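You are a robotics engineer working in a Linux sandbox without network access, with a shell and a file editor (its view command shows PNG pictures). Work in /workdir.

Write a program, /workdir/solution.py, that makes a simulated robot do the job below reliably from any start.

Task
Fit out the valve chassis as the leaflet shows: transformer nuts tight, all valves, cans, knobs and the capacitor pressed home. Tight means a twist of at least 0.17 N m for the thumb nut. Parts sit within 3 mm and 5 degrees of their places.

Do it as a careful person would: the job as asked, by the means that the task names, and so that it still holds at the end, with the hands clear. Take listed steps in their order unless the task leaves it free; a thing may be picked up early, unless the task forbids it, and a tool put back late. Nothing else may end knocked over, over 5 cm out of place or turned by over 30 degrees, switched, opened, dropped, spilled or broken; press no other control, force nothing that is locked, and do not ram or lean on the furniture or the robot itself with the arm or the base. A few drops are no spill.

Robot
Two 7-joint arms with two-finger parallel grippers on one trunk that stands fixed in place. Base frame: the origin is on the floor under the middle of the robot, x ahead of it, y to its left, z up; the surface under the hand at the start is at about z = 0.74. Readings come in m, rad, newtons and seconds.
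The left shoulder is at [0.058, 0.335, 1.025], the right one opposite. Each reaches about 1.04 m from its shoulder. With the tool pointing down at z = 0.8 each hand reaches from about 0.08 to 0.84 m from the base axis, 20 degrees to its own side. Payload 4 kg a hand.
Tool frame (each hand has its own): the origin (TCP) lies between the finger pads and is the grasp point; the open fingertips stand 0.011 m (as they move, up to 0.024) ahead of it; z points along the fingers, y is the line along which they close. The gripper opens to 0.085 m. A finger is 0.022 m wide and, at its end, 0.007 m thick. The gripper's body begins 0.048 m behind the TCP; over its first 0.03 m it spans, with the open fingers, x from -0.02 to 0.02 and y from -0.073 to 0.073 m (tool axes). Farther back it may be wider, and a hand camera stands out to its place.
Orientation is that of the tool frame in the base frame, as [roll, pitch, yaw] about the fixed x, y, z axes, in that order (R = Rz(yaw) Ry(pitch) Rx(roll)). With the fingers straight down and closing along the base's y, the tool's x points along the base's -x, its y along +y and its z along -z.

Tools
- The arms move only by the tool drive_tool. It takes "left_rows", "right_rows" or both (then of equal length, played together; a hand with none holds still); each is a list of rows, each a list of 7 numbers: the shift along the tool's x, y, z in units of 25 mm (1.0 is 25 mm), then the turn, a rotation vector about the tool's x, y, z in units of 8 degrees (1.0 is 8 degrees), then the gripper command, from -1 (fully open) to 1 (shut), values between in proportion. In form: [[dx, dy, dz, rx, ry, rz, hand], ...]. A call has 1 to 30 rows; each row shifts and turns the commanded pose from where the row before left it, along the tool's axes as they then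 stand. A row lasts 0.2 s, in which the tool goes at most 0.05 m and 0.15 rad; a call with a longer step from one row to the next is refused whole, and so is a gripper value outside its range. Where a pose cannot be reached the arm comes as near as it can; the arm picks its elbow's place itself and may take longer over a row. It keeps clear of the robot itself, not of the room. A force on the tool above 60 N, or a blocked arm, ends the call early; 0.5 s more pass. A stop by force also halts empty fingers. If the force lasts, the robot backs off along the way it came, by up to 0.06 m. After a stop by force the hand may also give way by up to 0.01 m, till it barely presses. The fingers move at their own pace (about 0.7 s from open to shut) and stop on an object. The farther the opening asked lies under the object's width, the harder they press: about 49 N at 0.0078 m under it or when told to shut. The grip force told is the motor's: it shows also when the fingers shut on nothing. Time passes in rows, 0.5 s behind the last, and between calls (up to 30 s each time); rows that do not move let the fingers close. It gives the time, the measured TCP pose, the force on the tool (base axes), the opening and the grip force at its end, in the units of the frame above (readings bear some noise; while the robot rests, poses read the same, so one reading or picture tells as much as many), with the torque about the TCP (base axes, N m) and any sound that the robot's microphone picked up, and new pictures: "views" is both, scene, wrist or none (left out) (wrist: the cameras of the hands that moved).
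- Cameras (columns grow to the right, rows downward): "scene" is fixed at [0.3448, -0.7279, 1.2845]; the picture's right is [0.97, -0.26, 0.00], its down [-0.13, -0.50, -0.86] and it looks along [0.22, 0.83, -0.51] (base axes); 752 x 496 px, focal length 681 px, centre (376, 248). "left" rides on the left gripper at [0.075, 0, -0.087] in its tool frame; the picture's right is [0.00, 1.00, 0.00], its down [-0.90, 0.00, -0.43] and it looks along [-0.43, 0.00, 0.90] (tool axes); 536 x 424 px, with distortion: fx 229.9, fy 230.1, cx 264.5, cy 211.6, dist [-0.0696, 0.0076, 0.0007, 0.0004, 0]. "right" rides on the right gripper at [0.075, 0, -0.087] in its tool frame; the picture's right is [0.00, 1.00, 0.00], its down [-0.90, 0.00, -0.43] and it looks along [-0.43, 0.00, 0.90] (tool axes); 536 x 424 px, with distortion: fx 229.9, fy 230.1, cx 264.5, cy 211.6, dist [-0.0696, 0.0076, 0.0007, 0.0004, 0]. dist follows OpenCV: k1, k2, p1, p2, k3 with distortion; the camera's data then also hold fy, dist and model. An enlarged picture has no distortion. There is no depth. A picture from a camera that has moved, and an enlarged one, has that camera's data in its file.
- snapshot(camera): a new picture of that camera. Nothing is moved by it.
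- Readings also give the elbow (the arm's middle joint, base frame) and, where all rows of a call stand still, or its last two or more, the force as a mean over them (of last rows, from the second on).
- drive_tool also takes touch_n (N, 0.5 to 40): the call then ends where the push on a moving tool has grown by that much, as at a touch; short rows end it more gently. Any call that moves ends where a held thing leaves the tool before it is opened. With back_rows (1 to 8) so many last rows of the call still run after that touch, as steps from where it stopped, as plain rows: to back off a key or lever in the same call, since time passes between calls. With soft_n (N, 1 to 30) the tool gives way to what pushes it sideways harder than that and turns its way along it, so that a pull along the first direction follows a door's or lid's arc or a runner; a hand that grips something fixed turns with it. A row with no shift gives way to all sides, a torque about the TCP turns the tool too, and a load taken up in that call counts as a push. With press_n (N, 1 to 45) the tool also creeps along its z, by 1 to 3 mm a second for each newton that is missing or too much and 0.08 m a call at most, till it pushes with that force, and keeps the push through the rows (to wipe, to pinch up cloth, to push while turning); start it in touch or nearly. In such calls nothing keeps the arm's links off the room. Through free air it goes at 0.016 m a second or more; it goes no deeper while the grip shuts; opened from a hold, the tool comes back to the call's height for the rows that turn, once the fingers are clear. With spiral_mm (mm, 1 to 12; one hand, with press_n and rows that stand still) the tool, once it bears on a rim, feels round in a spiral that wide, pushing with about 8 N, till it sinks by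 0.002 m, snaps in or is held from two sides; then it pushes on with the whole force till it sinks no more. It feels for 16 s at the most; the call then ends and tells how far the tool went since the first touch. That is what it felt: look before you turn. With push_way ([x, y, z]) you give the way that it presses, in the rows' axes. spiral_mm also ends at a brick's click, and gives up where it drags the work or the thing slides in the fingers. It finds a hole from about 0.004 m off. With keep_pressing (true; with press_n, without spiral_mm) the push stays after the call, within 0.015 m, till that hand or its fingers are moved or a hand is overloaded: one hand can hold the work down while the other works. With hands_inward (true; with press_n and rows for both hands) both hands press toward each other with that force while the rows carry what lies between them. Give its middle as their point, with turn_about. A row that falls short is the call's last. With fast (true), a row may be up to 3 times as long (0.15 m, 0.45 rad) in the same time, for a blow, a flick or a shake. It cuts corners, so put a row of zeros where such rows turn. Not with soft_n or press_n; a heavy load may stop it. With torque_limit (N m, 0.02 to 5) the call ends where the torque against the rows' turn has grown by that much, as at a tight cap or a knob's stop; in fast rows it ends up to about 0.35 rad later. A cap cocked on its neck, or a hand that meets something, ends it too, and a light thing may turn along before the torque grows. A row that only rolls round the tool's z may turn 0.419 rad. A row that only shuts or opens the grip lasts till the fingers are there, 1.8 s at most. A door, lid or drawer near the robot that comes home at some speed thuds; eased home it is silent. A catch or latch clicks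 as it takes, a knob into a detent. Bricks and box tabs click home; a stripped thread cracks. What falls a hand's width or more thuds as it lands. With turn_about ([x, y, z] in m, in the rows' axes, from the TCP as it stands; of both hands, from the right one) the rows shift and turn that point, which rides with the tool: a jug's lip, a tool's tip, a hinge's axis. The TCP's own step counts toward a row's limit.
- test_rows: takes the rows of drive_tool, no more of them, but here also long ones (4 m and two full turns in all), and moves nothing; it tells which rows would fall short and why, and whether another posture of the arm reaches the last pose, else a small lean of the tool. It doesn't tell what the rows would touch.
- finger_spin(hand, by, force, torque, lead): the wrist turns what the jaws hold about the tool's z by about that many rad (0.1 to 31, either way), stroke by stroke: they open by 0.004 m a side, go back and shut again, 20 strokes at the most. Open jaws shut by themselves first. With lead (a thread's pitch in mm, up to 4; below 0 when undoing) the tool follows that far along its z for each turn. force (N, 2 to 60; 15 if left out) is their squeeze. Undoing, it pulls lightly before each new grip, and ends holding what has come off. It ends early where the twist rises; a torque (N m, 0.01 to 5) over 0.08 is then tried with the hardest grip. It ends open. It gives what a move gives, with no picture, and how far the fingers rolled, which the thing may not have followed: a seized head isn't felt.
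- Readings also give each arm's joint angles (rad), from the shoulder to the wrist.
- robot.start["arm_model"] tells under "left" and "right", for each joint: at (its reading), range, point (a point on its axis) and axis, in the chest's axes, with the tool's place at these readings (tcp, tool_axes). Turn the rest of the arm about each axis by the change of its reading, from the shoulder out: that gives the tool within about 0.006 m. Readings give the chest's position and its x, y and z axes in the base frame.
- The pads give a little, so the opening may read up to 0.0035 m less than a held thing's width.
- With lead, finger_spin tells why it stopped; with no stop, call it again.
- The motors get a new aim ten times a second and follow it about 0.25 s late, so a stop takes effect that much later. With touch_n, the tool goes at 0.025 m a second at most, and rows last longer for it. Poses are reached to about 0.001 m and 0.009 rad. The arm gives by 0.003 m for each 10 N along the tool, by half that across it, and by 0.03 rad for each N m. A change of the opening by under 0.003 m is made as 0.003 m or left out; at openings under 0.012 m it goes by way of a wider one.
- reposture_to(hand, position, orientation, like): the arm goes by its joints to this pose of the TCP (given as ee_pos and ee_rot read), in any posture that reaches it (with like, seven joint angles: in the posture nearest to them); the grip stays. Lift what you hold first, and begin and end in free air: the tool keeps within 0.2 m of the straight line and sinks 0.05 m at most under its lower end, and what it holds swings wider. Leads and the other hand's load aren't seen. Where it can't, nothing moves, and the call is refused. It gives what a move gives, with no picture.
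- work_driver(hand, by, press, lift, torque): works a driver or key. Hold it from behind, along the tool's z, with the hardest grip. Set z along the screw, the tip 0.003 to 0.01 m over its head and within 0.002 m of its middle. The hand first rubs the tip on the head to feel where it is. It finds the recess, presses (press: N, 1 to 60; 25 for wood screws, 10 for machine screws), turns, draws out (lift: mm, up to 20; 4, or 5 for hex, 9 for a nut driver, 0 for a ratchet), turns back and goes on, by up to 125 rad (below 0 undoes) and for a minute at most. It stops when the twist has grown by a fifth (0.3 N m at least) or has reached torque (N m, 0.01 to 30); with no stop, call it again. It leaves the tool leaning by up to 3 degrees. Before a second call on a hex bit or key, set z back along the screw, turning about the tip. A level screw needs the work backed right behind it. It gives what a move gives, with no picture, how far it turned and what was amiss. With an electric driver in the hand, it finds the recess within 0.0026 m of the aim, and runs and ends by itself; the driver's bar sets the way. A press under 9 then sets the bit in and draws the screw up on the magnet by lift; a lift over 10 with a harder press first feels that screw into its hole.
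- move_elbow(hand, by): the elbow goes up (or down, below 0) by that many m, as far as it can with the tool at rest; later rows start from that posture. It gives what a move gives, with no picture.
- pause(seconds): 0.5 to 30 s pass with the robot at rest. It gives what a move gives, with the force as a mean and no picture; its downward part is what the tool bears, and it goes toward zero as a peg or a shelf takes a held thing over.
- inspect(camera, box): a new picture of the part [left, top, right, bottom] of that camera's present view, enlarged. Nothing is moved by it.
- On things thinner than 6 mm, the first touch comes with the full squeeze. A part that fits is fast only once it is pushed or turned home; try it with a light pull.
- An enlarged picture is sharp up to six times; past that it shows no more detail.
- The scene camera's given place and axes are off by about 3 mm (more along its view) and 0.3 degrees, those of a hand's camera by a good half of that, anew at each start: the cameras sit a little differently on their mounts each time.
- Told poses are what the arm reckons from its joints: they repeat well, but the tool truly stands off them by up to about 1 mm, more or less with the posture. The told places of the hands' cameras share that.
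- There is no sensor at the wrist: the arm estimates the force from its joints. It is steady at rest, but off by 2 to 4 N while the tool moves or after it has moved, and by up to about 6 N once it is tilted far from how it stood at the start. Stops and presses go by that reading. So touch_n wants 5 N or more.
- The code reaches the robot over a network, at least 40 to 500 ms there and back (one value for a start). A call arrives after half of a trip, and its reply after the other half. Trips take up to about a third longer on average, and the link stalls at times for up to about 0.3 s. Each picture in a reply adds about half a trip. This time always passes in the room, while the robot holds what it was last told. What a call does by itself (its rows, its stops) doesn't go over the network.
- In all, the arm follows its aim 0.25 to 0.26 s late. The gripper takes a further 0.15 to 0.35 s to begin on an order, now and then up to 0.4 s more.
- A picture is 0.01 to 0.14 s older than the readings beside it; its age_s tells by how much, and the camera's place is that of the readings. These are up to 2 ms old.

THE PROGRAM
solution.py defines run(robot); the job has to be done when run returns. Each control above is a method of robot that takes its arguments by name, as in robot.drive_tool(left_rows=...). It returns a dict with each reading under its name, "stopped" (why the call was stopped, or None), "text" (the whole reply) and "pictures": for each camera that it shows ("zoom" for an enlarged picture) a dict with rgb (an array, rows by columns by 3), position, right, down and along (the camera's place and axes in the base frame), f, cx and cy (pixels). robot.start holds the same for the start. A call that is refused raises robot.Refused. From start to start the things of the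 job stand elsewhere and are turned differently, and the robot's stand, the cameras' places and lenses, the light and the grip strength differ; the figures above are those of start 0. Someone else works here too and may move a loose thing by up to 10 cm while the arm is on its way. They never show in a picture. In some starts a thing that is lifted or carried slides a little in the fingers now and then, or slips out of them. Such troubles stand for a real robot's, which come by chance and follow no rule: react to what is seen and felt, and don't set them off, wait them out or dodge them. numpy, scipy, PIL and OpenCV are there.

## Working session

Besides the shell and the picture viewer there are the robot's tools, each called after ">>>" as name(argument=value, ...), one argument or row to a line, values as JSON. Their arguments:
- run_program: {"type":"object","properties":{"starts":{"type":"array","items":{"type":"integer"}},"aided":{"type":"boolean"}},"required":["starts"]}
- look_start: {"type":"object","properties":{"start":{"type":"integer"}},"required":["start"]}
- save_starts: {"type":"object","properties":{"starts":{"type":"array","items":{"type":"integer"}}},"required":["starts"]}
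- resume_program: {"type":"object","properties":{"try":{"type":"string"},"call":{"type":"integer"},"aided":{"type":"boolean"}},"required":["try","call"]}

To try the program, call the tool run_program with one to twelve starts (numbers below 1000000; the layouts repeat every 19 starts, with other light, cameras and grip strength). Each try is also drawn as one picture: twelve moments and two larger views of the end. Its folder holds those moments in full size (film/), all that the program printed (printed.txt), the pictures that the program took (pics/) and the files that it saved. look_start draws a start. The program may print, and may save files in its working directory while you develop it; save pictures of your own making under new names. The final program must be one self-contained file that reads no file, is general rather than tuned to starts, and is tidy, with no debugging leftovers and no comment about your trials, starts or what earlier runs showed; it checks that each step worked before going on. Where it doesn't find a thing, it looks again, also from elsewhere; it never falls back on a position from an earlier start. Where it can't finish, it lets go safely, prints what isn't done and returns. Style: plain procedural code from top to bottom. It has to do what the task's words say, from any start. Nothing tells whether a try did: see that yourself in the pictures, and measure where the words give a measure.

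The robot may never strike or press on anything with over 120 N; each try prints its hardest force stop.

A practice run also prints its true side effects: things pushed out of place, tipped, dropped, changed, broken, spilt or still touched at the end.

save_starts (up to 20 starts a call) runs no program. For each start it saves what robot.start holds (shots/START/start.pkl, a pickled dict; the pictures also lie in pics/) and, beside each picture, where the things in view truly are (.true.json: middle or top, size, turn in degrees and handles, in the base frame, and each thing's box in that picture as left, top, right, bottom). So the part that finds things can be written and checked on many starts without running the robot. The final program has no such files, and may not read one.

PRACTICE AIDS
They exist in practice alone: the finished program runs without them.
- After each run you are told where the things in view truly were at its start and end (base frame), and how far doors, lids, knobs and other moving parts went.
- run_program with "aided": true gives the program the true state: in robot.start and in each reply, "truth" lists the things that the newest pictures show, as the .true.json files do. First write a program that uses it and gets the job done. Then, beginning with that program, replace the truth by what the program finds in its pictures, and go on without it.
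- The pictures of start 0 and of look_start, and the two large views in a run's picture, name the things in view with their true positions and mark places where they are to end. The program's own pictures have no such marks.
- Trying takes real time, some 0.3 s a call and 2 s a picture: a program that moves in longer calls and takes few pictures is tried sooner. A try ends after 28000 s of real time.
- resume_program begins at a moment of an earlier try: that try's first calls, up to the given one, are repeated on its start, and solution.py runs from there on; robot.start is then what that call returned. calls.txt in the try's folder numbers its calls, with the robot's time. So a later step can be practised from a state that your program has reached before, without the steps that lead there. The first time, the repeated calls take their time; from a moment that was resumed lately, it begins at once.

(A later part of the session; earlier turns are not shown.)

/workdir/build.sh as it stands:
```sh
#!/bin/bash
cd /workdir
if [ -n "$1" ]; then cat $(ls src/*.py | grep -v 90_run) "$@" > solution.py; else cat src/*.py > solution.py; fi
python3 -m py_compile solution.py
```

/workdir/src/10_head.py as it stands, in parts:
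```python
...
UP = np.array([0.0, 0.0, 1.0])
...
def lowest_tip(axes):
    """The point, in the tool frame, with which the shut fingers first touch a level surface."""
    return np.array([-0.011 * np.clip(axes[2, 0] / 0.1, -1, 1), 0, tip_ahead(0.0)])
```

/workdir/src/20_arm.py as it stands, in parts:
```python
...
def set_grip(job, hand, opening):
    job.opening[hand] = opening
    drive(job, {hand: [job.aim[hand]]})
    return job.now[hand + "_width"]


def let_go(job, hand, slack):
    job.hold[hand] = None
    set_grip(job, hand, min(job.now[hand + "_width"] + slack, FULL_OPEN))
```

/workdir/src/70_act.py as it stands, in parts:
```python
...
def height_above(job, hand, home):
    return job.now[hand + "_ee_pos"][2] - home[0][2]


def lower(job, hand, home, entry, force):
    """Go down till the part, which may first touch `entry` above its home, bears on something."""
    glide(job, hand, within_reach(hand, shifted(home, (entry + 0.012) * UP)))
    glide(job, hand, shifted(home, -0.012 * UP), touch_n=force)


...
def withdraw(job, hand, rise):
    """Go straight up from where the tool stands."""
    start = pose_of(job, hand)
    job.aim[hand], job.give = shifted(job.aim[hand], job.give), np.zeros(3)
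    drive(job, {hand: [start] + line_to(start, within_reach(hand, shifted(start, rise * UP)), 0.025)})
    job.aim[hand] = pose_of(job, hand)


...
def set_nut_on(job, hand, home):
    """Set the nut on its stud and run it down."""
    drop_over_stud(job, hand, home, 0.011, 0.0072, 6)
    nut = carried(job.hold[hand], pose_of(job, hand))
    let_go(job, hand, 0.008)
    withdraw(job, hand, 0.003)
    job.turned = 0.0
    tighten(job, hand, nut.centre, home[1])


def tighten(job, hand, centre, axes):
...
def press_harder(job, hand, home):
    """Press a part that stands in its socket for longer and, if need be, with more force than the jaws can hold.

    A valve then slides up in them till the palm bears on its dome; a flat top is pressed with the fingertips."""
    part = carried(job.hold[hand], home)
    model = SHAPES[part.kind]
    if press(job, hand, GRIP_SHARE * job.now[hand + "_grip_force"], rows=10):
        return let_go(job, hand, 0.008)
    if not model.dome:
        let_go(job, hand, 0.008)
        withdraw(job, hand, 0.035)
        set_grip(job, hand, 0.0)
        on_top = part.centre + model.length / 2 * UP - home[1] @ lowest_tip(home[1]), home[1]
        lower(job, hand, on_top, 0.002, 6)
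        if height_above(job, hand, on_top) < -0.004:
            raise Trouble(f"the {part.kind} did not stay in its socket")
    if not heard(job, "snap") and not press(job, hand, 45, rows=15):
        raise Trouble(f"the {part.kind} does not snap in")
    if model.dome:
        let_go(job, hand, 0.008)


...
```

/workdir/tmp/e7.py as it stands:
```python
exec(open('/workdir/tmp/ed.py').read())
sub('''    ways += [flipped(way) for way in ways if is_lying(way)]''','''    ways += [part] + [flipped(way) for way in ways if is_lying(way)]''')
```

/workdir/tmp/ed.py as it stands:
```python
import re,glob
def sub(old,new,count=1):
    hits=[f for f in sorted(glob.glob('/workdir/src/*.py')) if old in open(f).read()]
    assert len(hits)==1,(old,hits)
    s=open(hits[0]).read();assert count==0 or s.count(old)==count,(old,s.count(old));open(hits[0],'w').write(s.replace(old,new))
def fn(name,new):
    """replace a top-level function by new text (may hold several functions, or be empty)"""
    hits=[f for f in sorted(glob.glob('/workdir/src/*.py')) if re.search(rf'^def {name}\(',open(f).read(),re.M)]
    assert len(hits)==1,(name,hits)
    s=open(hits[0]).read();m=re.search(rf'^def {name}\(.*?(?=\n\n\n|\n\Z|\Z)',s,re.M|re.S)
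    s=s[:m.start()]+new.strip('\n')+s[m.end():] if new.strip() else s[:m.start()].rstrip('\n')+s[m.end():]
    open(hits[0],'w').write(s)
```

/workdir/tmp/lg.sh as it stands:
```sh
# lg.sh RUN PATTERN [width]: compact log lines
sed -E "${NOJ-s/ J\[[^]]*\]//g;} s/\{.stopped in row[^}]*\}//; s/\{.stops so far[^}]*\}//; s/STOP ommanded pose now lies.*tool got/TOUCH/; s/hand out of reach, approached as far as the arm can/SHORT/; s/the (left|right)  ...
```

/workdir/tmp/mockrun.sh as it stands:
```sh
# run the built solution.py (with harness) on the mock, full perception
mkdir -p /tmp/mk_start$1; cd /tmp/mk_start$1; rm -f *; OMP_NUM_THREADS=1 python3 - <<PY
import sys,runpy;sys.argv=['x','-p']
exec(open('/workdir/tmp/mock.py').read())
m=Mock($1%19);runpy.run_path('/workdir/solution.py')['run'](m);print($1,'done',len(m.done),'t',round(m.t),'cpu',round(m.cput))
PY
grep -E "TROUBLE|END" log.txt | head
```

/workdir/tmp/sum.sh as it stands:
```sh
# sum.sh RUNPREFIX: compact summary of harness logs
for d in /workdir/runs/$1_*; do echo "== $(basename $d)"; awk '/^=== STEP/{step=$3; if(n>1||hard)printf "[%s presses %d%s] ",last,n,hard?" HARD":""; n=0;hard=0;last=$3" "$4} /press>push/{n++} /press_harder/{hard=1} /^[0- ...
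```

```bash
cd /workdir && bash tmp/lg.sh 028_start56 "STEP|TROUBLE|FORGOT|picked|finish_in|lift|nudge|^ (small valve|large valve|capacitor|screening can|knob) \[[^]]* \.(79|8)[0-9]*\]|press>" 200 | sed -E 's/ fit -1.00 recv.*//' | cut -c1-170
```

```text
=== STEP 0 capacitor call 35 real 65
 picked left cost 4.4 way 1.5 aside False hold capacitor [-.0085 0. .0158] ax[-1. 0. -0.]
43 83.5 lift 6 {touch_n: 9} L [.791 .2723 .7955] F[2.4, .6, -1.6] w.0304 g66.0 
55 108.0 press>push 5 {press_n: 44.22} R [.4483 -.0644 .85] F[-2.1, -.7, 36.1] w.0304 g67.2 {heard: snap}
--- FORGOT capacitor
!!! TROUBLE forgot
 capacitor [.4501 -.0651 .8235] ax[0. 0. 1.] fit .64
=== STEP 0 capacitor call 84 real 159
 picked left cost 2.3 way .0 aside False hold capacitor [0. 0. .0312] ax[0. 0. -1.]
90 170.4 lift 6 {touch_n: 9} L [.4492 -.063 .8539] F[.2, 2.1, -.4] w.0307 g66.2 TOUCH 
91 171.2 lift 1 L [.4491 -.0633 .854] F[-.5, 5.0, -1.0] w.0307 g66.7 
92 173.7 finish_in_place>press_harder>press>push 10 {press_n: 44.022000000000006} L [.4489 -.0627 .8424] F[3.0, 1.2, 38.6] w.0307 g66.7 
93 175.5 finish_in_place>press_harder>let_go>set_grip 1 L [.4489 -.0625 .8427] F[1.9, .1, .6] w.0391 g.1 
94 176.7 finish_in_place>press_harder>withdraw 3 L [.4476 -.0623 .8723] F[1.0, .6, -.7] w.0391 g.1 
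95 178.2 finish_in_place>press_harder>set_grip 1 L [.4491 -.0619 .8762] F[2.2, 2.6, 5.8] w.0 g56.8 
96 179.0 finish_in_place>press_harder>lower 1 L [.4478 -.0639 .8902] F[.7, .6, -1.1] w.0 g51.7 STOP e held thing left the tool; the commanded pose is now the measured one
97 180.7 finish_in_place>press_harder>lower 5 {touch_n: 6} L [.4489 -.0644 .8764] F[1.0, .3, 1.7] w.0 g56.7 TOUCH 
!!! TROUBLE the capacitor did not stay in its socket
98 182.0 finish_in_place>withdraw 4 L [.4483 -.0643 .9367] F[2.0, .0, -.3] w.0 g51.4 
=== STEP 1 large valve call 98 real 195
 picked right cost 1.9 way .0 aside False hold large valve [-.012 0. .0097] ax[-1. 0. -0.]
104 192.6 lift 6 {touch_n: 9} R [.4947 -.2983 .7905] F[-.5, -.5, -1.3] w.03 g66.5 
116 217.8 press>push 5 {press_n: 43.89} L [.5195 .0426 .858] F[3.8, -2.1, 32.4] w.0295 g66.1 {heard: snap}
--- FORGOT large valve
!!! TROUBLE forgot
=== STEP 1 large valve call 145 real 287
146 275.5 choose_nudge>travel 7 L [.8357 .0854 .8572] F[1.3, -.1, .3] w.0 g49.6 R [.4399 -.4599 .9807] F[1.2, -.9, -.3] w.0604 g.0 
147 279.6 choose_nudge 14 {touch_n: 6} L [.8345 .0842 .7887] F[1.9, -.1, 1.3] w.0 g49.6 
148 281.0 choose_nudge>withdraw 4 L [.8347 .0842 .8383] F[1.6, .3, -.9] w.0 g49.5 
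!!! TROUBLE the large valve had to be drawn into the open
 large valve [.5209 .0418 .8355] ax[0. 0. 1.] fit .47
=== STEP 1 large valve call 175 real 361
 picked left cost 2.2 way .0 aside False hold large valve [0. 0. .0277] ax[0. 0. -1.]
181 340.6 lift 6 {touch_n: 9} L [.5206 .0425 .865] F[1.4, 1.0, 2.0] w.0307 g66.7 TOUCH 
182 341.3 lift 1 L [.5207 .0425 .8649] F[.5, 1.6, 5.2] w.0307 g66.7 
183 343.9 finish_in_place>press_harder>press>push 10 {press_n: 44.022000000000006} L [.5198 .042 .8616] F[.3, .4, 45.8] w.0307 g66.4 
184 347.4 finish_in_place>press_harder>press>push 15 {press_n: 45} L [.5196 .0421 .8603] F[.3, .9, 47.8] w.0307 g66.6 
!!! TROUBLE the large valve does not snap in
185 348.8 finish_in_place>let_go>set_grip 1 L [.5203 .0418 .8597] F[1.5, .9, .7] w.0391 g.0 
186 350.1 finish_in_place>withdraw 4 L [.5239 .0409 .9185] F[1.1, -.1, -.2] w.0391 g.0 
=== STEP 2 small valve call 186 real 405
 picked right cost 3.2 way .6 aside False hold small valve [.015 -0. .0231] ax[.97 0. .26]
192 360.7 lift 6 {touch_n: 9} R [.7672 -.4227 .793] F[.2, -2.4, .6] w.0187 g66.9 
203 381.6 press>push 5 {press_n: 44.154} L [.5161 -.0107 .8375] F[3.9, .0, 30.7] w.018 g66.4 {heard: snap}
--- FORGOT small valve
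!!! TROUBLE forgot
=== STEP 2 small valve call 232 real 495
!!! TROUBLE the small valve is no longer where it was
=== STEP 2 small valve call 261 real 563
 picked right cost 14.4 way 1.2 aside True hold small valve [0. 0. .0164] ax[-1. 0. -0.]
267 497.4 lift 6 {touch_n: 9} R [.7552 -.3614 .7906] F[-.7, -2.1, -.2] w.0184 g66.3 
 picked right cost 2.7 way .0 aside False hold small valve [-.0155 -0. .0164] ax[-1. 0. -0.]
277 515.7 lift 6 {touch_n: 9} R [.5019 -.1702 .7908] F[-1.1, -1.2, -.4] w.0187 g66.8 
292 543.4 press>push 5 {press_n: 44.022000000000006} L [.517 -.013 .8267] F[.6, -.2, 40.0] w.0184 g66.5 
293 546.0 press_harder>press>push 10 {press_n: 43.89} L [.517 -.0132 .8265] F[-.5, .7, 47.8] w.0184 g67.1 
294 549.5 press_harder>press>push 15 {press_n: 45} L [.517 -.0131 .8265] F[.8, -.3, 47.4] w.0184 g66.8 
!!! TROUBLE the small valve does not snap in
=== STEP 2 small valve call 327 real 717
 picked left cost 2.4 way .0 aside False hold small valve [.0155 0. .0164] ax[1. -0. -0.]
333 625.2 lift 6 {touch_n: 9} L [.4459 -.171 .7897] F[1.5, .0, -.3] w.0187 g66.5 
346 648.9 press>push 5 {press_n: 43.824000000000005} R [.5168 -.0131 .8337] F[1.8, 1.5, 31.2] w.0184 g66.5 {heard: snap}
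=== STEP 3 screening can call 348 real 776
 picked right cost 2.1 way .6 aside False hold screening can [.0111 0. .0181] ax[.97 0. .26]
356 666.7 lift 6 {touch_n: 9} R [.7678 -.3185 .7924] F[-.3, -.4, .4] w.0248 g66.5 
367 687.7 press>push 5 {press_n: 44.088} L [.5157 -.0105 .8436] F[2.7, -1.1, 33.1] w.0252 g66.8 {heard: snap}
--- FORGOT screening can
!!! TROUBLE forgot
 small valve [.4681 .0525 .7945] ax[-.38 .92 0.] fit .55
 screening can [.5158 -.0125 .8145] ax[0. 0. 1.] fit .59
=== STEP 3 screening can call 396 real 886
 picked left cost 2.2 way .0 aside False hold screening can [0. 0. .0285] ax[0. 0. -1.]
402 751.4 lift 6 {touch_n: 9} L [.517 -.0114 .8441] F[.5, .0, 1.4] w.0252 g66.6 TOUCH"}
403 752.1 lift 1 L [.5172 -.0112 .8441] F[.4, 1.0, 3.8] w.0252 g66.9 
404 754.7 finish_in_place>press_harder>press>push 10 {press_n: 44.154} L [.5157 -.0095 .8239] F[6.1, -3.5, 37.2] w.0248 g66.7 {heard: snap}
405 756.2 finish_in_place>press_harder>let_go>set_grip 1 L [.5157 -.0094 .8238] F[.5, -.8, .1] w.0329 g.0 
406 757.6 finish_in_place>withdraw 4 L [.5138 -.009 .8797] F[.6, -.7, -.9] w.0324 g.0 
=== STEP 4 knob call 406 real 925
 picked left cost .2 way .0 aside False hold knob [0. 0. .0166] ax[0. 0. -1.]
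412 768.1 lift 6 {touch_n: 9} L [.6106 .4613 .7916] F[-.4, -.4, -.1] w.026 g66.8 
418 776.4 press>push 5 {press_n: 43.626} L [.5747 -.0685 .8156] F[4.0, -3.6, 31.6] w.026 g66.3 {heard: snap}
--- FORGOT knob
!!! TROUBLE forgot
 small valve [.4688 .0532 .7945] ax[-.36 .93 0.] fit .55
 knob [.5745 -.0693 .794] ax[0. 0. 1.] fit .89
=== STEP 4 knob call 447 real 1002
 picked right cost 1.9 way .0 aside False hold knob [0. 0. .0166] ax[0. 0. -1.]
453 840.5 lift 6 {touch_n: 9} R [.5725 -.0697 .8111] F[-2.4, -2.5, .6] w.0256 g66.4 TOUCH 
454 841.2 lift 1 R [.5725 -.0697 .8111] F[-3.4, -1.9, .6] w.0256 g66.7 
455 843.8 finish_in_place>press_harder>press>push 10 {press_n: 44.022000000000006} R [.5723 -.0698 .8106] F[-2.7, -3.4, 47.1] w.0256 g67.2 
456 845.8 finish_in_place>press_harder>let_go>set_grip 1 R [.572 -.0699 .8105] F[-.1, -2.1, .4] w.0336 g.0 
457 847.0 finish_in_place>press_harder>withdraw 3 R [.5747 -.0696 .8429] F[.3, -.7, -.2] w.0336 g.0 
458 848.3 finish_in_place>press_harder>set_grip 1 R [.5746 -.0695 .843] F[.4, -.6, -.3] w.0 g53.7 
459 849.0 finish_in_place>press_harder>lower 1 R [.5733 -.0697 .8406] F[-1.5, -.8, .3] w.0 g53.9 
460 850.5 finish_in_place>press_harder>lower 6 {touch_n: 6} R [.5733 -.069 .8318] F[-.7, -2.9, 1.1] w.0 g56.6 TOUCH 
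461 854.1 finish_in_place>press_harder>press>push 15 {press_n: 45} R [.5724 -.0693 .8315] F[.8, -4.0, 47.8] w.0 g56.7 
!!! TROUBLE the knob does not snap in
462 855.4 finish_in_place>withdraw 4 R [.5747 -.0681 .8884] F[.6, -1.6, -1.5] w.0 g53.9 
```

```bash
cd /workdir && cat > tmp/e8.py <<'EOF'
exec(open('/workdir/tmp/ed.py').read())
sub('''        let_go(job, hand, 0.008)
        withdraw(job, hand, 0.035)
        set_grip(job, hand, 0.0)
        on_top = part.centre + model.length / 2 * UP - home[1] @ lowest_tip(home[1]), home[1]
        lower(job, hand, on_top, 0.002, 6)
        if height_above(job, hand, on_top) < -0.004:''','''        on_top = part.centre + model.length / 2 * UP - home[1] @ lowest_tip(home[1]), home[1]
        let_go(job, hand, 0.008)
        withdraw(job, hand, 0.02 - height_above(job, hand, on_top))
        set_grip(job, hand, 0.0)
        lower(job, hand, on_top, 0.002, 6)
        if height_above(job, hand, on_top) < -0.008:''')
EOF
python3 tmp/e8.py; echo '{"all": {}}' > exp/cfg.json; ./build.sh src/90_run.py exp/dev.py && bash tmp/mockrun.sh 125
```

```text
Setback: the coil can did not stay in its socket.
125 done 18 t 868 cpu 81
!!! TROUBLE the coil can did not stay in its socket
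END real 87
```

>>> run_program(
  starts=[200,201,202,203,204,205,206,207,208,209],
)

```text
start 200: the program did not end by itself; ended at 66 s after 40 calls; force stops 0; side effects: none; picture: runs/029_start200/film.png
truly, at the start (base frame, m): valve chassis middle [0.467, 0.119, 0.785], turned 49.0 degrees; mains transformer middle [0.67, 0.511, 0.758], turned 90.0 degrees; small valve middle [0.706, -0.346, 0.749], turned 91.0 degrees; small valve middle [0.709, -0.003, 0.749], turned 63.0 degrees; small valve middle [0.758, -0.303, 0.749], turned 65.0 degrees; tall valve middle [0.748, -0.185, 0.751], turned -133.0 degrees; tall valve middle [0.487, -0.267, 0.751], turned -146.0 degrees; tall valve middle [0.633, -0.373, 0.751], turned -163.0 degrees; large valve middle [0.842, -0.218, 0.755], turned 134.0 degrees; copper coil can middle [0.862, 0.419, 0.753], turned -27.0 degrees; copper coil can middle [0.689, 0.306, 0.753], turned 123.0 degrees; smoothing capacitor middle [0.478, 0.542, 0.755], turned 42.0 degrees; screening can middle [0.731, 0.153, 0.753], turned -75.0 degrees; screening can middle [0.471, -0.102, 0.753], turned 93.0 degrees; screening can middle [0.704, -0.249, 0.769], turned -97.0 degrees; control knob middle [0.716, 0.413, 0.749], turned -75.0 degrees
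truly, at the end (base frame, m): valve chassis middle [0.467, 0.119, 0.785], turned 49.0 degrees; mains transformer middle [0.67, 0.511, 0.758], turned 90.0 degrees; small valve middle [0.706, -0.346, 0.749], turned 91.0 degrees; small valve middle [0.709, -0.003, 0.749], turned 63.0 degrees; small valve middle [0.758, -0.303, 0.749], turned 65.0 degrees; tall valve middle [0.748, -0.185, 0.751], turned -133.0 degrees; tall valve middle [0.487, -0.267, 0.751], turned -146.0 degrees; tall valve middle [0.633, -0.373, 0.751], turned -163.0 degrees; large valve middle [0.842, -0.218, 0.755], turned 134.0 degrees; copper coil can middle [0.862, 0.419, 0.753], turned -27.0 degrees; copper coil can middle [0.689, 0.306, 0.753], turned 123.0 degrees; smoothing capacitor middle [0.478, 0.542, 0.755], turned 42.0 degrees; screening can middle [0.731, 0.153, 0.753], turned -75.0 degrees; screening can middle [0.471, -0.102, 0.753], turned 93.0 degrees; screening can middle [0.704, -0.249, 0.769], turned -97.0 degrees; control knob middle [0.716, 0.413, 0.749], turned -75.0 degrees

start 201: the program ran to its end; ended at 1097 s after 385 calls; force stops 0; side effects: none; picture: runs/029_start201/film.png
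truly, at the start (base frame, m): valve chassis middle [0.528, 0.115, 0.785], turned -65.0 degrees; mains transformer middle [0.756, 0.463, 0.758], turned 178.0 degrees; small valve middle [0.688, -0.177, 0.749], turned 79.0 degrees; small valve middle [0.753, -0.198, 0.749], turned -91.0 degrees; small valve middle [0.482, -0.288, 0.749], turned 132.0 degrees; tall valve middle [0.744, -0.28, 0.751], turned 74.0 degrees; tall valve middle [0.738, -0.114, 0.751], turned 176.0 degrees; tall valve middle [0.729, -0.327, 0.751], turned 133.0 degrees; large valve middle [0.506, -0.384, 0.755], turned 120.0 degrees; copper coil can middle [0.795, 0.365, 0.753], turned -121.0 degrees; copper coil can middle [0.674, 0.521, 0.753], turned 72.0 degrees; smoothing capacitor middle [0.516, 0.571, 0.755], turned 88.0 degrees; screening can middle [0.828, -0.164, 0.753], turned -132.0 degrees; screening can middle [0.73, 0.029, 0.753], turned 168.0 degrees; screening can middle [0.741, -0.38, 0.753], turned 135.0 degrees; control knob middle [0.715, 0.143, 0.749], turned -50.0 degrees
truly, at the end (base frame, m): valve chassis middle [0.528, 0.115, 0.785], turned -65.0 degrees; mains transformer middle [0.505, 0.224, 0.804], turned -65.0 degrees; small valve middle [0.509, 0.15, 0.813], turned -72.0 degrees; small valve middle [0.543, 0.078, 0.813], turned -73.0 degrees; small valve middle [0.578, 0.006, 0.813], turned -88.0 degrees; tall valve middle [0.583, 0.119, 0.824], turned -133.0 degrees; tall valve middle [0.626, 0.029, 0.824], turned -115.0 degrees; tall valve middle [0.605, 0.074, 0.824], turned -87.0 degrees; large valve middle [0.558, 0.172, 0.832], turned -87.0 degrees; copper coil can middle [0.561, 0.041, 0.816], turned -173.0 degrees; copper coil can middle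 [0.526, 0.114, 0.816], turned 63.0 degrees; smoothing capacitor middle [0.433, 0.189, 0.82], turned 147.0 degrees; screening can middle [0.543, 0.078, 0.816], turned -96.0 degrees; screening can middle [0.578, 0.005, 0.816], turned 130.0 degrees; screening can middle [0.509, 0.15, 0.816], turned -95.0 degrees; control knob middle [0.52, 0.0, 0.799], turned -45.0 degrees

start 202: the program ran to its end; ended at 1169 s after 420 calls; force stops 0; side effects: none; picture: runs/029_start202/film.png
truly, at the start (base frame, m): valve chassis middle [0.572, 0.131, 0.785], turned -177.0 degrees; mains transformer middle [0.788, 0.356, 0.758], turned 110.0 degrees; small valve middle [0.736, -0.289, 0.749], turned 76.0 degrees; small valve middle [0.554, -0.338, 0.749], turned 111.0 degrees; small valve middle [0.639, -0.394, 0.749], turned 68.0 degrees; tall valve middle [0.748, -0.158, 0.751], turned 88.0 degrees; tall valve middle [0.524, -0.056, 0.751], turned -135.0 degrees; tall valve middle [0.757, -0.231, 0.751], turned -101.0 degrees; large valve middle [0.735, -0.071, 0.755], turned 133.0 degrees; copper coil can middle [0.852, 0.515, 0.753], turned 22.0 degrees; copper coil can middle [0.883, 0.42, 0.753], turned 122.0 degrees; smoothing capacitor middle [0.469, 0.473, 0.755], turned -167.0 degrees; screening can middle [0.492, -0.156, 0.753], turned 68.0 degrees; screening can middle [0.797, -0.412, 0.753], turned 60.0 degrees; screening can middle [0.84, -0.277, 0.753], turned -81.0 degrees; control knob middle [0.696, 0.461, 0.749], turned 106.0 degrees
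truly, at the end (base frame, m): valve chassis middle [0.572, 0.131, 0.785], turned -177.0 degrees; mains transformer middle [0.682, 0.111, 0.804], turned 3.0 degrees; small valve middle [0.612, 0.135, 0.813], turned -126.0 degrees; small valve middle [0.532, 0.131, 0.813], turned -95.0 degrees; small valve middle [0.452, 0.127, 0.813], turned -97.0 degrees; tall valve middle [0.455, 0.073, 0.824], turned -85.0 degrees; tall valve middle [0.555, 0.078, 0.824], turned -95.0 degrees; tall valve middle [0.505, 0.076, 0.824], turned -94.0 degrees; large valve middle [0.612, 0.082, 0.832], turned -106.0 degrees; copper coil can middle [0.572, 0.133, 0.816], turned 111.0 degrees; copper coil can middle [0.492, 0.129, 0.816], turned 52.0 degrees; smoothing capacitor middle [0.675, 0.19, 0.821], turned 132.0 degrees; screening can middle [0.612, 0.135, 0.816], turned -147.0 degrees; screening can middle [0.532, 0.131, 0.816], turned -151.0 degrees; screening can middle [0.452, 0.127, 0.816], turned -121.0 degrees; control knob middle [0.549, 0.187, 0.799], turned 60.0 degrees

start 203: the program ran to its end; ended at 1142 s after 408 calls; force stops 0; side effects: none; picture: runs/029_start203/film.png
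truly, at the start (base frame, m): valve chassis middle [0.59, 0.0, 0.785], turned -90.0 degrees; mains transformer middle [0.702, 0.471, 0.758], turned 108.0 degrees; small valve middle [0.746, -0.099, 0.749], turned -145.0 degrees; small valve middle [0.791, -0.381, 0.749], turned 85.0 degrees; small valve middle [0.478, -0.273, 0.749], turned 108.0 degrees; tall valve middle [0.718, 0.091, 0.751], turned 120.0 degrees; tall valve middle [0.685, -0.44, 0.751], turned -149.0 degrees; tall valve middle [0.479, -0.187, 0.751], turned -125.0 degrees; large valve middle [0.391, -0.234, 0.755], turned 167.0 degrees; copper coil can middle [0.684, 0.254, 0.753], turned 39.0 degrees; copper coil can middle [0.499, 0.415, 0.753], turned 89.0 degrees; smoothing capacitor middle [0.372, 0.369, 0.755], turned 60.0 degrees; screening can middle [0.724, -0.201, 0.753], turned -35.0 degrees; screening can middle [0.717, -0.386, 0.753], turned -8.0 degrees; screening can middle [0.869, -0.382, 0.753], turned 9.0 degrees; control knob middle [0.405, 0.255, 0.749], turned 97.0 degrees
truly, at the end (base frame, m): valve chassis middle [0.59, 0.0, 0.785], turned -90.0 degrees; mains transformer middle [0.616, 0.108, 0.804], turned 90.0 degrees; small valve middle [0.588, -0.04, 0.813], turned -97.0 degrees; small valve middle [0.588, -0.12, 0.813], turned 127.0 degrees; small valve middle [0.588, 0.04, 0.813], turned -97.0 degrees; tall valve middle [0.641, -0.071, 0.824], turned 145.0 degrees; tall valve middle [0.642, -0.12, 0.824], turned -112.0 degrees; tall valve middle [0.641, -0.02, 0.824], turned 158.0 degrees; large valve middle [0.642, 0.038, 0.832], turned -98.0 degrees; copper coil can middle [0.588, 0.0, 0.816], turned -151.0 degrees; copper coil can middle [0.588, -0.08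, 0.816], turned 150.0 degrees; smoothing capacitor middle [0.535, 0.107, 0.82], turned 136.0 degrees; screening can middle [0.588, -0.04, 0.816], turned -121.0 degrees; screening can middle [0.588, 0.04, 0.816], turned -120.0 degrees; screening can middle [0.588, -0.12, 0.816], turned 105.0 degrees; control knob middle [0.533, -0.02, 0.799], turned 78.0 degrees

start 204: the program ran to its end; ended at 1383 s after 444 calls; force stops 0; side effects: none; picture: runs/029_start204/film.png
truly, at the start (base frame, m): valve chassis middle [0.498, 0.107, 0.785], turned -6.0 degrees; mains transformer middle [0.477, 0.299, 0.758], turned -29.0 degrees; small valve middle [0.489, -0.059, 0.749], turned 159.0 degrees; small valve middle [0.607, -0.333, 0.749], turned 100.0 degrees; small valve middle [0.585, -0.022, 0.749], turned 64.0 degrees; tall valve middle [0.804, -0.168, 0.751], turned 87.0 degrees; tall valve middle [0.694, -0.323, 0.751], turned -87.0 degrees; tall valve middle [0.755, -0.209, 0.751], turned 13.0 degrees; large valve middle [0.798, -0.078, 0.755], turned 98.0 degrees; copper coil can middle [0.48, 0.533, 0.753], turned -143.0 degrees; copper coil can middle [0.743, 0.118, 0.753], turned 145.0 degrees; smoothing capacitor middle [0.473, 0.631, 0.755], turned 36.0 degrees; screening can middle [0.404, -0.071, 0.753], turned 169.0 degrees; screening can middle [0.699, -0.123, 0.769], turned -98.0 degrees; screening can middle [0.747, -0.004, 0.753], turned -48.0 degrees; control knob middle [0.691, 0.565, 0.749], turned 99.0 degrees
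truly, at the end (base frame, m): valve chassis middle [0.498, 0.107, 0.785], turned -6.0 degrees; mains transformer middle [0.394, 0.145, 0.804], turned 174.0 degrees; small valve middle [0.538, 0.101, 0.813], turned -90.0 degrees; small valve middle [0.617, 0.093, 0.813], turned -119.0 degrees; tall valve middle [0.622, 0.147, 0.824], turned -88.0 degrees; tall valve middle [0.523, 0.157, 0.824], turned -89.0 degrees; tall valve middle [0.573, 0.152, 0.824], turned -89.0 degrees; large valve middle [0.465, 0.162, 0.832], turned 167.0 degrees; copper coil can middle [0.498, 0.105, 0.816], turned 114.0 degrees; copper coil can middle [0.578, 0.097, 0.816], turned 55.0 degrees; smoothing capacitor middle [0.385, 0.064, 0.82], turned 167.0 degrees; screening can middle [0.538, 0.101, 0.816], turned 144.0 degrees; screening can middle [0.458, 0.109, 0.816], turned -55.0 degrees; screening can middle [0.617, 0.093, 0.816], turned -130.0 degrees; control knob middle [0.592, 0.04, 0.799], turned 104.0 degrees; control knob middle [0.512, 0.048, 0.799], turned 107.0 degrees
Setback: the jaws did not close on a nut.

start 205: the program ran to its end; ended at 1697 s after 690 calls; force stops 0; side effects: none; picture: runs/029_start205/film.png
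truly, at the start (base frame, m): valve chassis middle [0.593, 0.096, 0.785], turned -90.0 degrees; mains transformer middle [0.719, 0.457, 0.758], turned -85.0 degrees; small valve middle [0.497, -0.141, 0.749], turned 179.0 degrees; small valve middle [0.638, -0.397, 0.749], turned -157.0 degrees; small valve middle [0.675, -0.144, 0.749], turned 168.0 degrees; tall valve middle [0.513, -0.261, 0.751], turned 175.0 degrees; tall valve middle [0.733, -0.103, 0.751], turned -63.0 degrees; tall valve middle [0.705, -0.372, 0.751], turned -47.0 degrees; large valve middle [0.342, -0.091, 0.755], turned -170.0 degrees; copper coil can middle [0.464, 0.505, 0.753], turned 133.0 degrees; copper coil can middle [0.485, 0.3, 0.753], turned -4.0 degrees; smoothing capacitor middle [0.655, 0.328, 0.755], turned 117.0 degrees; screening can middle [0.914, -0.147, 0.753], turned 131.0 degrees; screening can middle [0.812, -0.152, 0.769], turned -114.0 degrees; screening can middle [0.778, -0.225, 0.753], turned 87.0 degrees; control knob middle [0.74, 0.229, 0.749], turned 18.0 degrees
truly, at the end (base frame, m): valve chassis middle [0.593, 0.096, 0.785], turned -90.0 degrees; mains transformer middle [0.619, 0.204, 0.804], turned -90.0 degrees; small valve middle [0.591, 0.056, 0.813], turned -98.0 degrees; small valve middle [0.59, 0.136, 0.813], turned -82.0 degrees; small valve middle [0.591, -0.024, 0.813], turned -98.0 degrees; tall valve middle [0.644, -0.025, 0.824], turned 146.0 degrees; tall valve middle [0.645, 0.026, 0.824], turned -112.0 degrees; tall valve middle [0.644, 0.076, 0.824], turned -113.0 degrees; large valve middle [0.644, 0.134, 0.832], turned -83.0 degrees; copper coil can middle [0.464, 0.505, 0.753], turned 133.0 degrees; copper coil can middle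 [0.485, 0.3, 0.753], turned -4.0 degrees; smoothing capacitor middle [0.538, 0.204, 0.82], turned 135.0 degrees; screening can middle [0.591, -0.024, 0.816], turned -121.0 degrees; screening can middle [0.591, 0.136, 0.816], turned -78.0 degrees; screening can middle [0.591, 0.056, 0.816], turned -133.0 degrees; control knob middle [0.74, 0.229, 0.749], turned 18.0 degrees
Setback: an arm did not get where it should.
Setback: an arm did not get where it should.
Setback: an arm did not get where it should.
Setback: an arm did not get where it should.
Setback: an arm did not get where it should.
Setback: an arm did not get where it should.
Setback: an arm did not get where it should.
Setback: an arm did not get where it should.
Setback: an arm did not get where it should.
Setback: an arm did not get where it should.
Setback: an arm did not get where it should.
Setback: an arm did not get where it should.
Not done: coil can.
Not done: coil can.
Not done: knob.
Not done: knob.

start 206: the program ran to its end; ended at 1430 s after 490 calls; force stops 0; side effects: none; picture: runs/029_start206/film.png
truly, at the start (base frame, m): valve chassis middle [0.478, 0.227, 0.785], turned 18.0 degrees; mains transformer middle [0.756, 0.637, 0.758], turned -86.0 degrees; small valve middle [0.739, 0.077, 0.749], turned 93.0 degrees; small valve middle [0.762, -0.24, 0.749], turned -153.0 degrees; small valve middle [0.721, -0.224, 0.749], turned 129.0 degrees; tall valve middle [0.503, -0.075, 0.751], turned 171.0 degrees; tall valve middle [0.767, -0.105, 0.751], turned -125.0 degrees; tall valve middle [0.696, 0.031, 0.751], turned 111.0 degrees; large valve middle [0.516, -0.274, 0.755], turned -134.0 degrees; copper coil can middle [0.677, 0.523, 0.753],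 turned -28.0 degrees; copper coil can middle [0.416, 0.577, 0.753], turned -128.0 degrees; smoothing capacitor middle [0.38, 0.453, 0.755], turned -32.0 degrees; screening can middle [0.792, -0.003, 0.753], turned -24.0 degrees; screening can middle [0.697, 0.146, 0.753], turned -60.0 degrees; screening can middle [0.71, -0.12, 0.753], turned 27.0 degrees; control knob middle [0.444, 0.381, 0.749], turned 173.0 degrees
truly, at the end (base frame, m): valve chassis middle [0.476, 0.229, 0.785], turned 17.0 degrees; mains transformer middle [0.364, 0.221, 0.804], turned 17.0 degrees; small valve middle [0.515, 0.239, 0.813], turned -80.0 degrees; small valve middle [0.591, 0.262, 0.813], turned -97.0 degrees; tall valve middle [0.479, 0.284, 0.824], turned -92.0 degrees; tall valve middle [0.575, 0.314, 0.824], turned -65.0 degrees; tall valve middle [0.527, 0.299, 0.824], turned 66.0 degrees; large valve middle [0.424, 0.267, 0.832], turned -80.0 degrees; copper coil can middle [0.476, 0.227, 0.816], turned 134.0 degrees; copper coil can middle [0.553, 0.25, 0.816], turned 138.0 degrees; smoothing capacitor middle [0.388, 0.145, 0.82], turned 149.0 degrees; screening can middle [0.591, 0.262, 0.816], turned -118.0 degrees; screening can middle [0.515, 0.239, 0.816], turned 152.0 degrees; screening can middle [0.438, 0.215, 0.816], turned -133.0 degrees; control knob middle [0.588, 0.204, 0.799], turned 123.0 degrees; control knob middle [0.512, 0.18, 0.799], turned 137.0 degrees
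Setback: the jaws did not close on a nut.
Setback: the place of the tall valve is out of reach.

start 207: the program ran to its end; ended at 1287 s after 451 calls; force stops 0; side effects: none; picture: runs/029_start207/film.png
truly, at the start (base frame, m): valve chassis middle [0.533, 0.15, 0.785], turned 179.0 degrees; mains transformer middle [0.856, 0.422, 0.758], turned -12.0 degrees; small valve middle [0.541, -0.247, 0.749], turned -14.0 degrees; small valve middle [0.749, -0.049, 0.749], turned 168.0 degrees; small valve middle [0.73, 0.023, 0.749], turned -48.0 degrees; tall valve middle [0.641, -0.023, 0.751], turned -22.0 degrees; tall valve middle [0.682, 0.041, 0.751], turned 124.0 degrees; tall valve middle [0.746, -0.159, 0.751], turned -88.0 degrees; large valve middle [0.477, -0.381, 0.755], turned -76.0 degrees; copper coil can middle [0.638, 0.296, 0.753], turned 44.0 degrees; copper coil can middle [0.732, 0.3, 0.753], turned 131.0 degrees; smoothing capacitor middle [0.614, 0.566, 0.755], turned 4.0 degrees; screening can middle [0.513, -0.008, 0.753], turned -26.0 degrees; screening can middle [0.419, -0.054, 0.753], turned 43.0 degrees; screening can middle [0.894, -0.235, 0.753], turned 158.0 degrees; control knob middle [0.427, 0.364, 0.749], turned 162.0 degrees
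truly, at the end (base frame, m): valve chassis middle [0.533, 0.15, 0.785], turned 179.0 degrees; mains transformer middle [0.641, 0.122, 0.804], turned -2.0 degrees; small valve middle [0.413, 0.156, 0.813], turned -114.0 degrees; small valve middle [0.493, 0.153, 0.813], turned -113.0 degrees; small valve middle [0.573, 0.151, 0.813], turned -130.0 degrees; tall valve middle [0.512, 0.099, 0.824], turned -100.0 degrees; tall valve middle [0.411, 0.101, 0.824], turned 156.0 degrees; tall valve middle [0.462, 0.1, 0.824], turned -99.0 degrees; large valve middle [0.569, 0.098, 0.832], turned -99.0 degrees; copper coil can middle [0.453, 0.154, 0.816], turned 59.0 degrees; copper coil can middle [0.533, 0.152, 0.816], turned 120.0 degrees; smoothing capacitor middle [0.641, 0.2, 0.821], turned 133.0 degrees; screening can middle [0.573, 0.151, 0.816], turned -121.0 degrees; screening can middle [0.493, 0.153, 0.816], turned 148.0 degrees; screening can middle [0.413, 0.155, 0.816], turned -135.0 degrees; control knob middle [0.515, 0.208, 0.799], turned -152.0 degrees
Setback: the screening can is no longer where it was.

start 208: the program ran to its end; ended at 1192 s after 438 calls; force stops 0; side effects: none; picture: runs/029_start208/film.png
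truly, at the start (base frame, m): valve chassis middle [0.558, -0.012, 0.785], turned -1.0 degrees; mains transformer middle [0.662, 0.139, 0.758], turned -10.0 degrees; small valve middle [0.786, -0.412, 0.749], turned -64.0 degrees; small valve middle [0.853, -0.354, 0.749], turned 161.0 degrees; small valve middle [0.755, -0.36, 0.749], turned 134.0 degrees; tall valve middle [0.768, -0.028, 0.751], turned -118.0 degrees; tall valve middle [0.656, -0.482, 0.751], turned -77.0 degrees; tall valve middle [0.68, -0.335, 0.785], turned -90.0 degrees; large valve middle [0.484, -0.303, 0.755], turned 121.0 degrees; copper coil can middle [0.445, 0.136, 0.753], turned -153.0 degrees; copper coil can middle [0.746, 0.397, 0.753], turned 55.0 degrees; smoothing capacitor middle [0.785, 0.277, 0.755], turned -22.0 degrees; screening can middle [0.782, -0.313, 0.753], turned -168.0 degrees; screening can middle [0.671, -0.143, 0.753], turned -156.0 degrees; screening can middle [0.785, -0.202, 0.753], turned -87.0 degrees; control knob middle [0.509, 0.368, 0.749], turned 64.0 degrees
truly, at the end (base frame, m): valve chassis middle [0.558, -0.012, 0.785], turned -1.0 degrees; mains transformer middle [0.45, 0.016, 0.804], turned 179.0 degrees; small valve middle [0.517, -0.013, 0.813], turned -129.0 degrees; small valve middle [0.677, -0.017, 0.813], turned -114.0 degrees; small valve middle [0.597, -0.015, 0.813], turned -99.0 degrees; tall valve middle [0.678, 0.037, 0.824], turned -110.0 degrees; tall valve middle [0.628, 0.038, 0.824], turned -99.0 degrees; tall valve middle [0.578, 0.039, 0.824], turned -51.0 degrees; large valve middle [0.52, 0.041, 0.832], turned -99.0 degrees; copper coil can middle [0.637, -0.016, 0.816], turned -121.0 degrees; copper coil can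 middle [0.557, -0.014, 0.816], turned 119.0 degrees; smoothing capacitor middle [0.448, -0.064, 0.82], turned 131.0 degrees; screening can middle [0.518, -0.013, 0.816], turned -151.0 degrees; screening can middle [0.597, -0.015, 0.816], turned -151.0 degrees; screening can middle [0.677, -0.017, 0.816], turned -139.0 degrees; control knob middle [0.656, -0.072, 0.799], turned 98.0 degrees
Setback: the transformer is no longer where it was.

start 209: the program ran to its end; ended at 1204 s after 400 calls; force stops 0; side effects: none; picture: runs/029_start209/film.png
truly, at the start (base frame, m): valve chassis middle [0.501, 0.113, 0.785], turned -25.0 degrees; mains transformer middle [0.465, 0.385, 0.758], turned 105.0 degrees; small valve middle [0.691, -0.149, 0.749], turned -67.0 degrees; small valve middle [0.557, -0.062, 0.749], turned -121.0 degrees; small valve middle [0.492, -0.157, 0.749], turned 144.0 degrees; tall valve middle [0.636, -0.053, 0.751], turned 53.0 degrees; tall valve middle [0.769, 0.176, 0.751], turned -60.0 degrees; tall valve middle [0.749, -0.289, 0.751], turned 79.0 degrees; large valve middle [0.707, -0.202, 0.755], turned -34.0 degrees; copper coil can middle [0.594, 0.305, 0.753], turned -7.0 degrees; copper coil can middle [0.527, 0.346, 0.753], turned -176.0 degrees; smoothing capacitor middle [0.688, 0.335, 0.755], turned 72.0 degrees; screening can middle [0.755, -0.054, 0.753], turned 115.0 degrees; screening can middle [0.824, -0.148, 0.753], turned -110.0 degrees; screening can middle [0.724, 0.049, 0.753], turned 45.0 degrees; control knob middle [0.821, 0.428, 0.749], turned -37.0 degrees
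truly, at the end (base frame, m): valve chassis middle [0.501, 0.114, 0.785], turned -25.0 degrees; mains transformer middle [0.414, 0.183, 0.804], turned 155.0 degrees; small valve middle [0.608, 0.061, 0.813], turned -138.0 degrees; small valve middle [0.536, 0.095, 0.813], turned 132.0 degrees; small valve middle [0.464, 0.129, 0.813], turned 162.0 degrees; tall valve middle [0.631, 0.11, 0.824], turned -103.0 degrees; tall valve middle [0.585, 0.132, 0.824], turned -113.0 degrees; tall valve middle [0.54, 0.153, 0.824], turned -92.0 degrees; large valve middle [0.488, 0.177, 0.832], turned -178.0 degrees; copper coil can middle [0.5, 0.112, 0.816], turned 94.0 degrees; copper coil can middle [0.573, 0.078, 0.816], turned -157.0 degrees; smoothing capacitor middle [0.38, 0.11, 0.82], turned 140.0 degrees; screening can middle [0.536, 0.095, 0.816], turned 124.0 degrees; screening can middle [0.609, 0.061, 0.816], turned -145.0 degrees; screening can middle [0.464, 0.129, 0.816], turned 136.0 degrees; control knob middle [0.567, 0.02, 0.799], turned -12.0 degrees
```

```bash
cd /workdir; ls -la --time-style=full-iso runs/029_start200 | tail -12; cat runs/029_start200/printed.txt | tail; tail -5 runs/029_start200/calls.txt; bash tmp/lg.sh 029_start200 "." 200 | tail -14
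```

```text
-rw-r--r--   1 agent agent  677528 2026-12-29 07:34:49.534631872 +0000 pic026.pkl
-rw-r--r--   1 agent agent  677527 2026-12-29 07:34:52.226005577 +0000 pic028.pkl
-rw-r--r--   1 agent agent  677528 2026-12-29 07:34:53.001375882 +0000 pic029.pkl
-rw-r--r--   1 agent agent  677527 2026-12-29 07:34:54.547501188 +0000 pic031.pkl
-rw-r--r--   1 agent agent  677528 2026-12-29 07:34:55.290857499 +0000 pic032.pkl
-rw-r--r--   1 agent agent  677539 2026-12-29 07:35:09.927177648 +0000 pic034.pkl
-rw-r--r--   1 agent agent  677539 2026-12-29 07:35:15.335336136 +0000 pic036.pkl
-rw-r--r--   1 agent agent  677540 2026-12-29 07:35:19.926489150 +0000 pic038.pkl
-rw-r--r--   1 agent agent  677540 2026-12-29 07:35:25.496897926 +0000 pic040.pkl
drwxr-xr-x   2 agent agent    4096 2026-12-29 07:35:25.312897919 +0000 pics
-rw-r--r--   1 agent agent       0 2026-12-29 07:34:17.208895046 +0000 printed.txt
-rw-r--r--   1 agent agent   96256 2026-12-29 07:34:16.856074109 +0000 solution.py
36 54.4 s inspect
37 59.2 s drive_tool
38 59.3 s inspect
39 65.6 s drive_tool
40 65.8 s inspect
27 35.9 survey>sweep>travel 4 L [.5882 .159 1.0116] F[-.3, .7, -1.2] w.0604 g.0 R [.5874 -.4443 1.0112] F[.1, .0, -1.7] w.0604 g.1 
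28 survey>sweep>look PIC left
29 survey>sweep>look PIC right
30 37.5 survey>sweep>travel 3 L [.7259 .172 .9954] F[-2.8, -.2, -.4] w.0604 g.1 R [.725 -.4358 .9948] F[-.8, 1.3, -.4] w.0604 g.0 
31 survey>sweep>look PIC left
32 survey>sweep>look PIC right
33 47.8 survey>calibration_views>travel 12 L [.4311 .0501 .9659] F[-.6, -.3, -1.0] w.0604 g.0 R [.4404 -.4612 .9797] F[-2.4, -.6, -.7] w.0604 g.0 
34 survey>calibration_views>look PIC left
35 54.2 survey>calibration_views>travel 28 L [.4735 .1199 .9649] F[-1.2, -.8, .1] w.0604 g.1 
36 survey>calibration_views>look PIC left
37 59.2 survey>calibration_views>travel 20 L [.4398 .4603 .9795] F[-.5, -.3, -1.2] w.0604 g.1 R [.4789 .0759 .965] F[-1.1, .5, -.7] w.0604 g.0 
38 survey>calibration_views>look PIC right
39 65.6 survey>calibration_views>travel 28 R [.4183 .1293 .9663] F[-1.0, 1.4, -2.3] w.0604 g.1 
40 survey>calibration_views>look PIC right
```

```bash
cd /workdir && bash tmp/sum.sh 029; grep -n -m1 TROUBLE runs/029_start205/log.txt | cut -c1-50; n=$(grep -n -m1 TROUBLE runs/029_start205/log.txt | cut -d: -f1); sed -n "$((n-14)),$((n+8))p" runs/029_start205/log.txt | sed -E 's/ F\[[^]]*\]//g; s/  +/ /g' | cut -c1-420
```

```text
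== 029_start200
== 029_start201
[14 coil presses 2 HARD] 
  END real 1540 sim 1096.6
== 029_start202
[3 capacitor presses 5 HARD] [14 coil presses 2 HARD] 
  END real 1601 sim 1168.9
== 029_start203
[13 screening presses 2 HARD] 
  END real 1579 sim 1142.3
== 029_start204
  step 1 nut call 55 t 143.1: !!! TROUBLE the jaws did not close on a nut
[12 screening presses 2 HARD] [13 screening presses 2 HARD] [15 coil presses 2 HARD] [16 knob presses 2 HARD] 
  END real 1807 sim 1382.9
== 029_start205
[3 capacitor presses 2 HARD] 
  step 14 coil call 354 t 1084.7: !!! TROUBLE an arm did not get where it should
  step 14 coil call 384 t 1138.9: !!! TROUBLE an arm did not get where it should
  step 14 coil call 414 t 1194.3: !!! TROUBLE an arm did not get where it should
  step 14 coil call 444 t 1247.4: !!! TROUBLE an arm did not get where it should
  step 14 coil call 474 t 1302.8: !!! TROUBLE an arm did not get where it should
  step 14 coil call 509 t 1368.8: !!! TROUBLE an arm did not get where it should
  step 14 coil call 539 t 1422.6: !!! TROUBLE an arm did not get where it should
  step 14 coil call 569 t 1478.8: !!! TROUBLE an arm did not get where it should
  step 14 coil call 599 t 1532.3: !!! TROUBLE an arm did not get where it should
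  step 14 coil call 629 t 1584.8: !!! TROUBLE an arm did not get where it should
  step 14 coil call 659 t 1637.2: !!! TROUBLE an arm did not get where it should
  step 14 coil call 689 t 1692.5: !!! TROUBLE an arm did not get where it should
  END real 2257 sim 1696.5
== 029_start206
  step 2 nut call 75 t 359.2: !!! TROUBLE the jaws did not close on a nut
  step 6 tall call 204 t 819.5: !!! TROUBLE the place of the tall valve is out of reach
  END real 1919 sim 1430.3
== 029_start207
  step 11 screening call 281 t 939.4: !!! TROUBLE the screening can is no longer where it was
  END real 1741 sim 1286.5
== 029_start208
  step 0 transformer call 36 t 87.0: !!! TROUBLE the transformer is no longer where it was
[11 screening presses 2 HARD] 
  END real 1626 sim 1192.1
== 029_start209
[3 capacitor presses 3 HARD] 
  END real 1620 sim 1204.1
465:!!! TROUBLE an arm did not get where it should
343 1054.5 approach>travel>untangle drive 17 R [ 0.44 -0.4599 0.9993] w0.0444 g0.0 J[-1.16 0.6 -1.33 1.68 0.6 1.34 -0.28] {'stops so far': 1}
344 1057.6 approach>travel drive 8 L [ 0.5875 -0.0232 0.9486] w0.0252 g63.7 J[ 0.77 0.9 0.52 0.82 -0.4 1.5 0.13] R [ 0.4399 -0.4603 0.9799] w0.0444 g0.1 J[-1.15 0.64 -1.32 1.71 0.64 1.31 -0.3 ] {'stops so far': 1}
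345 approach>look PIC left
346 1058.9 approach drive 1 L [ 0.5899 -0.0224 0.9505] w0.0252 g64.0 J[ 0.77 0.9 0.52 0.81 -0.4 1.5 0.13] {'stops so far': 1}
 home [ 0.5897 -0.022 0.8444] chassis [0.5929 0.0975 0.74 ] -90.12
347 1060.6 press_home>lower drive 1 L [ 0.5898 -0.0217 0.9117] w0.0252 g64.0 J[ 0.79 0.93 0.54 0.9 -0.43 1.41 0.16] {'stops so far': 1}
348 1064.3 press_home>lower drive 16 {'touch_n': 6} L [ 0.5898 -0.022 0.8502] w0.0252 g63.4 J[ 0.79 0.98 0.51 0.99 -0.44 1.27 0.18] STOP ommanded pose now lies on the row's line, as far along as the tool got {'stops so far': 1, 'stopped in row 15 (left hand)': "the force on the tool changed by as much as was asked; the commanded pose now lies on the row's line, as far along as the tool got"}
349 1066.0 press_home>press>push drive 5 {'press_n': 41.844} L [ 0.5886 -0.0214 0.844 ] w0.0252 g63.6 J[ 0.8 0.96 0.5 1.05 -0.44 1.2 0.19] {'heard': 'snap', 'stops so far': 1}
350 1067.8 press_home>let_go>set_grip drive 1 L [ 0.5887 -0.0216 0.844 ] w0.0336 g0.1 J[ 0.79 0.96 0.5 1.04 -0.43 1.21 0.19] {'stops so far': 1}
351 1070.4 withdraw drive 6 L [ 0.5891 -0.0205 0.9439] w0.0336 g0.2 J[ 0.76 0.9 0.49 0.83 -0.38 1.49 0.13] {'stops so far': 1}
=== STEP 14 coil can call 351 real 1478
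352 1082.8 pick>look_at_end>travel drive 17 L [0.4379 0.4585 0.9811] w0.0336 g0.1 J[ 0.28 0.34 0.81 1.76 -0.26 1.16 0.61] R [0.3343 0.2861 0.8554] w0.0404 g0.1 J[ 1.14 1.07 -0.64 1.08 1.2 1.34 -1.94] {'right hand out of reach, approached as far as the arm can': 'row 17 (row 17: the arm would meet the other arm; short by 0.016 m and 0.017 rad)', 'stops so far': 1}
353 1083.8 pick>look_at_end>travel drive 1 R [0.3349 0.2855 0.8561] w0.0404 g0.1 J[ 1.14 1.06 -0.64 1.08 1.21 1.33 -1.94] {'right hand out of reach, approached as far as the arm can': 'row 1 (row 1: the arm would meet the other arm; short by 0.015 m and 0.017 rad)', 'stops so far': 1}
354 1084.7 pick>look_at_end>travel drive 1 R [0.3349 0.2855 0.856 ] w0.0404 g0.0 J[ 1.14 1.06 -0.64 1.08 1.21 1.33 -1.94] {'right hand out of reach, approached as far as the arm can': 'row 1 (row 1: the arm would meet the other arm; short by 0.016 m and 0.017 rad)', 'stops so far': 1}
!!! TROUBLE an arm did not get where it should
355 1087.5 survey>sweep>travel drive 10 L [0.4301 0.4787 1.0101] w0.0596 g0.1 J[ 0.3 0.32 0.91 1.71 -0.26 1.24 0.31] R [ 0.43 -0.125 1.0114] w0.0604 g0.0 J[-0.28 0.63 -1.32 1.59 0.63 1.4 -0.59] {'stops so far': 1}
356 survey>sweep>look PIC left
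357 survey>sweep>look PIC right
358 1090.0 survey>sweep>travel drive 5 L [0.6297 0.4827 1.0109] w0.0596 g0.1 J[ 0.04 0.77 0.76 0.95 -0.5 1.57 0.3 ] R [ 0.6294 -0.1213 1.0103] w0.0604 g0.0 J[ 0.03 0.94 -1.05 0.8 0.79 1.7 -0.36] {'stops so far': 1}
359 survey>sweep>look PIC left
360 survey>sweep>look PIC right
361 1092.8 survey>sweep>travel drive 3 L [0.7653 0.4721 0.9955] w0.0596 g0.1 J[-0. 0.94 0.7 0.66 -0.59 1.42 0.22] R [ 0.7665 -0.1352 0.9964] w0.0604 g0.1 J[ 0.09 1.07 -0.99 0.49 0.9 1.53 -0.22] {'stops so far': 1}
362 survey>sweep>look PIC left
```

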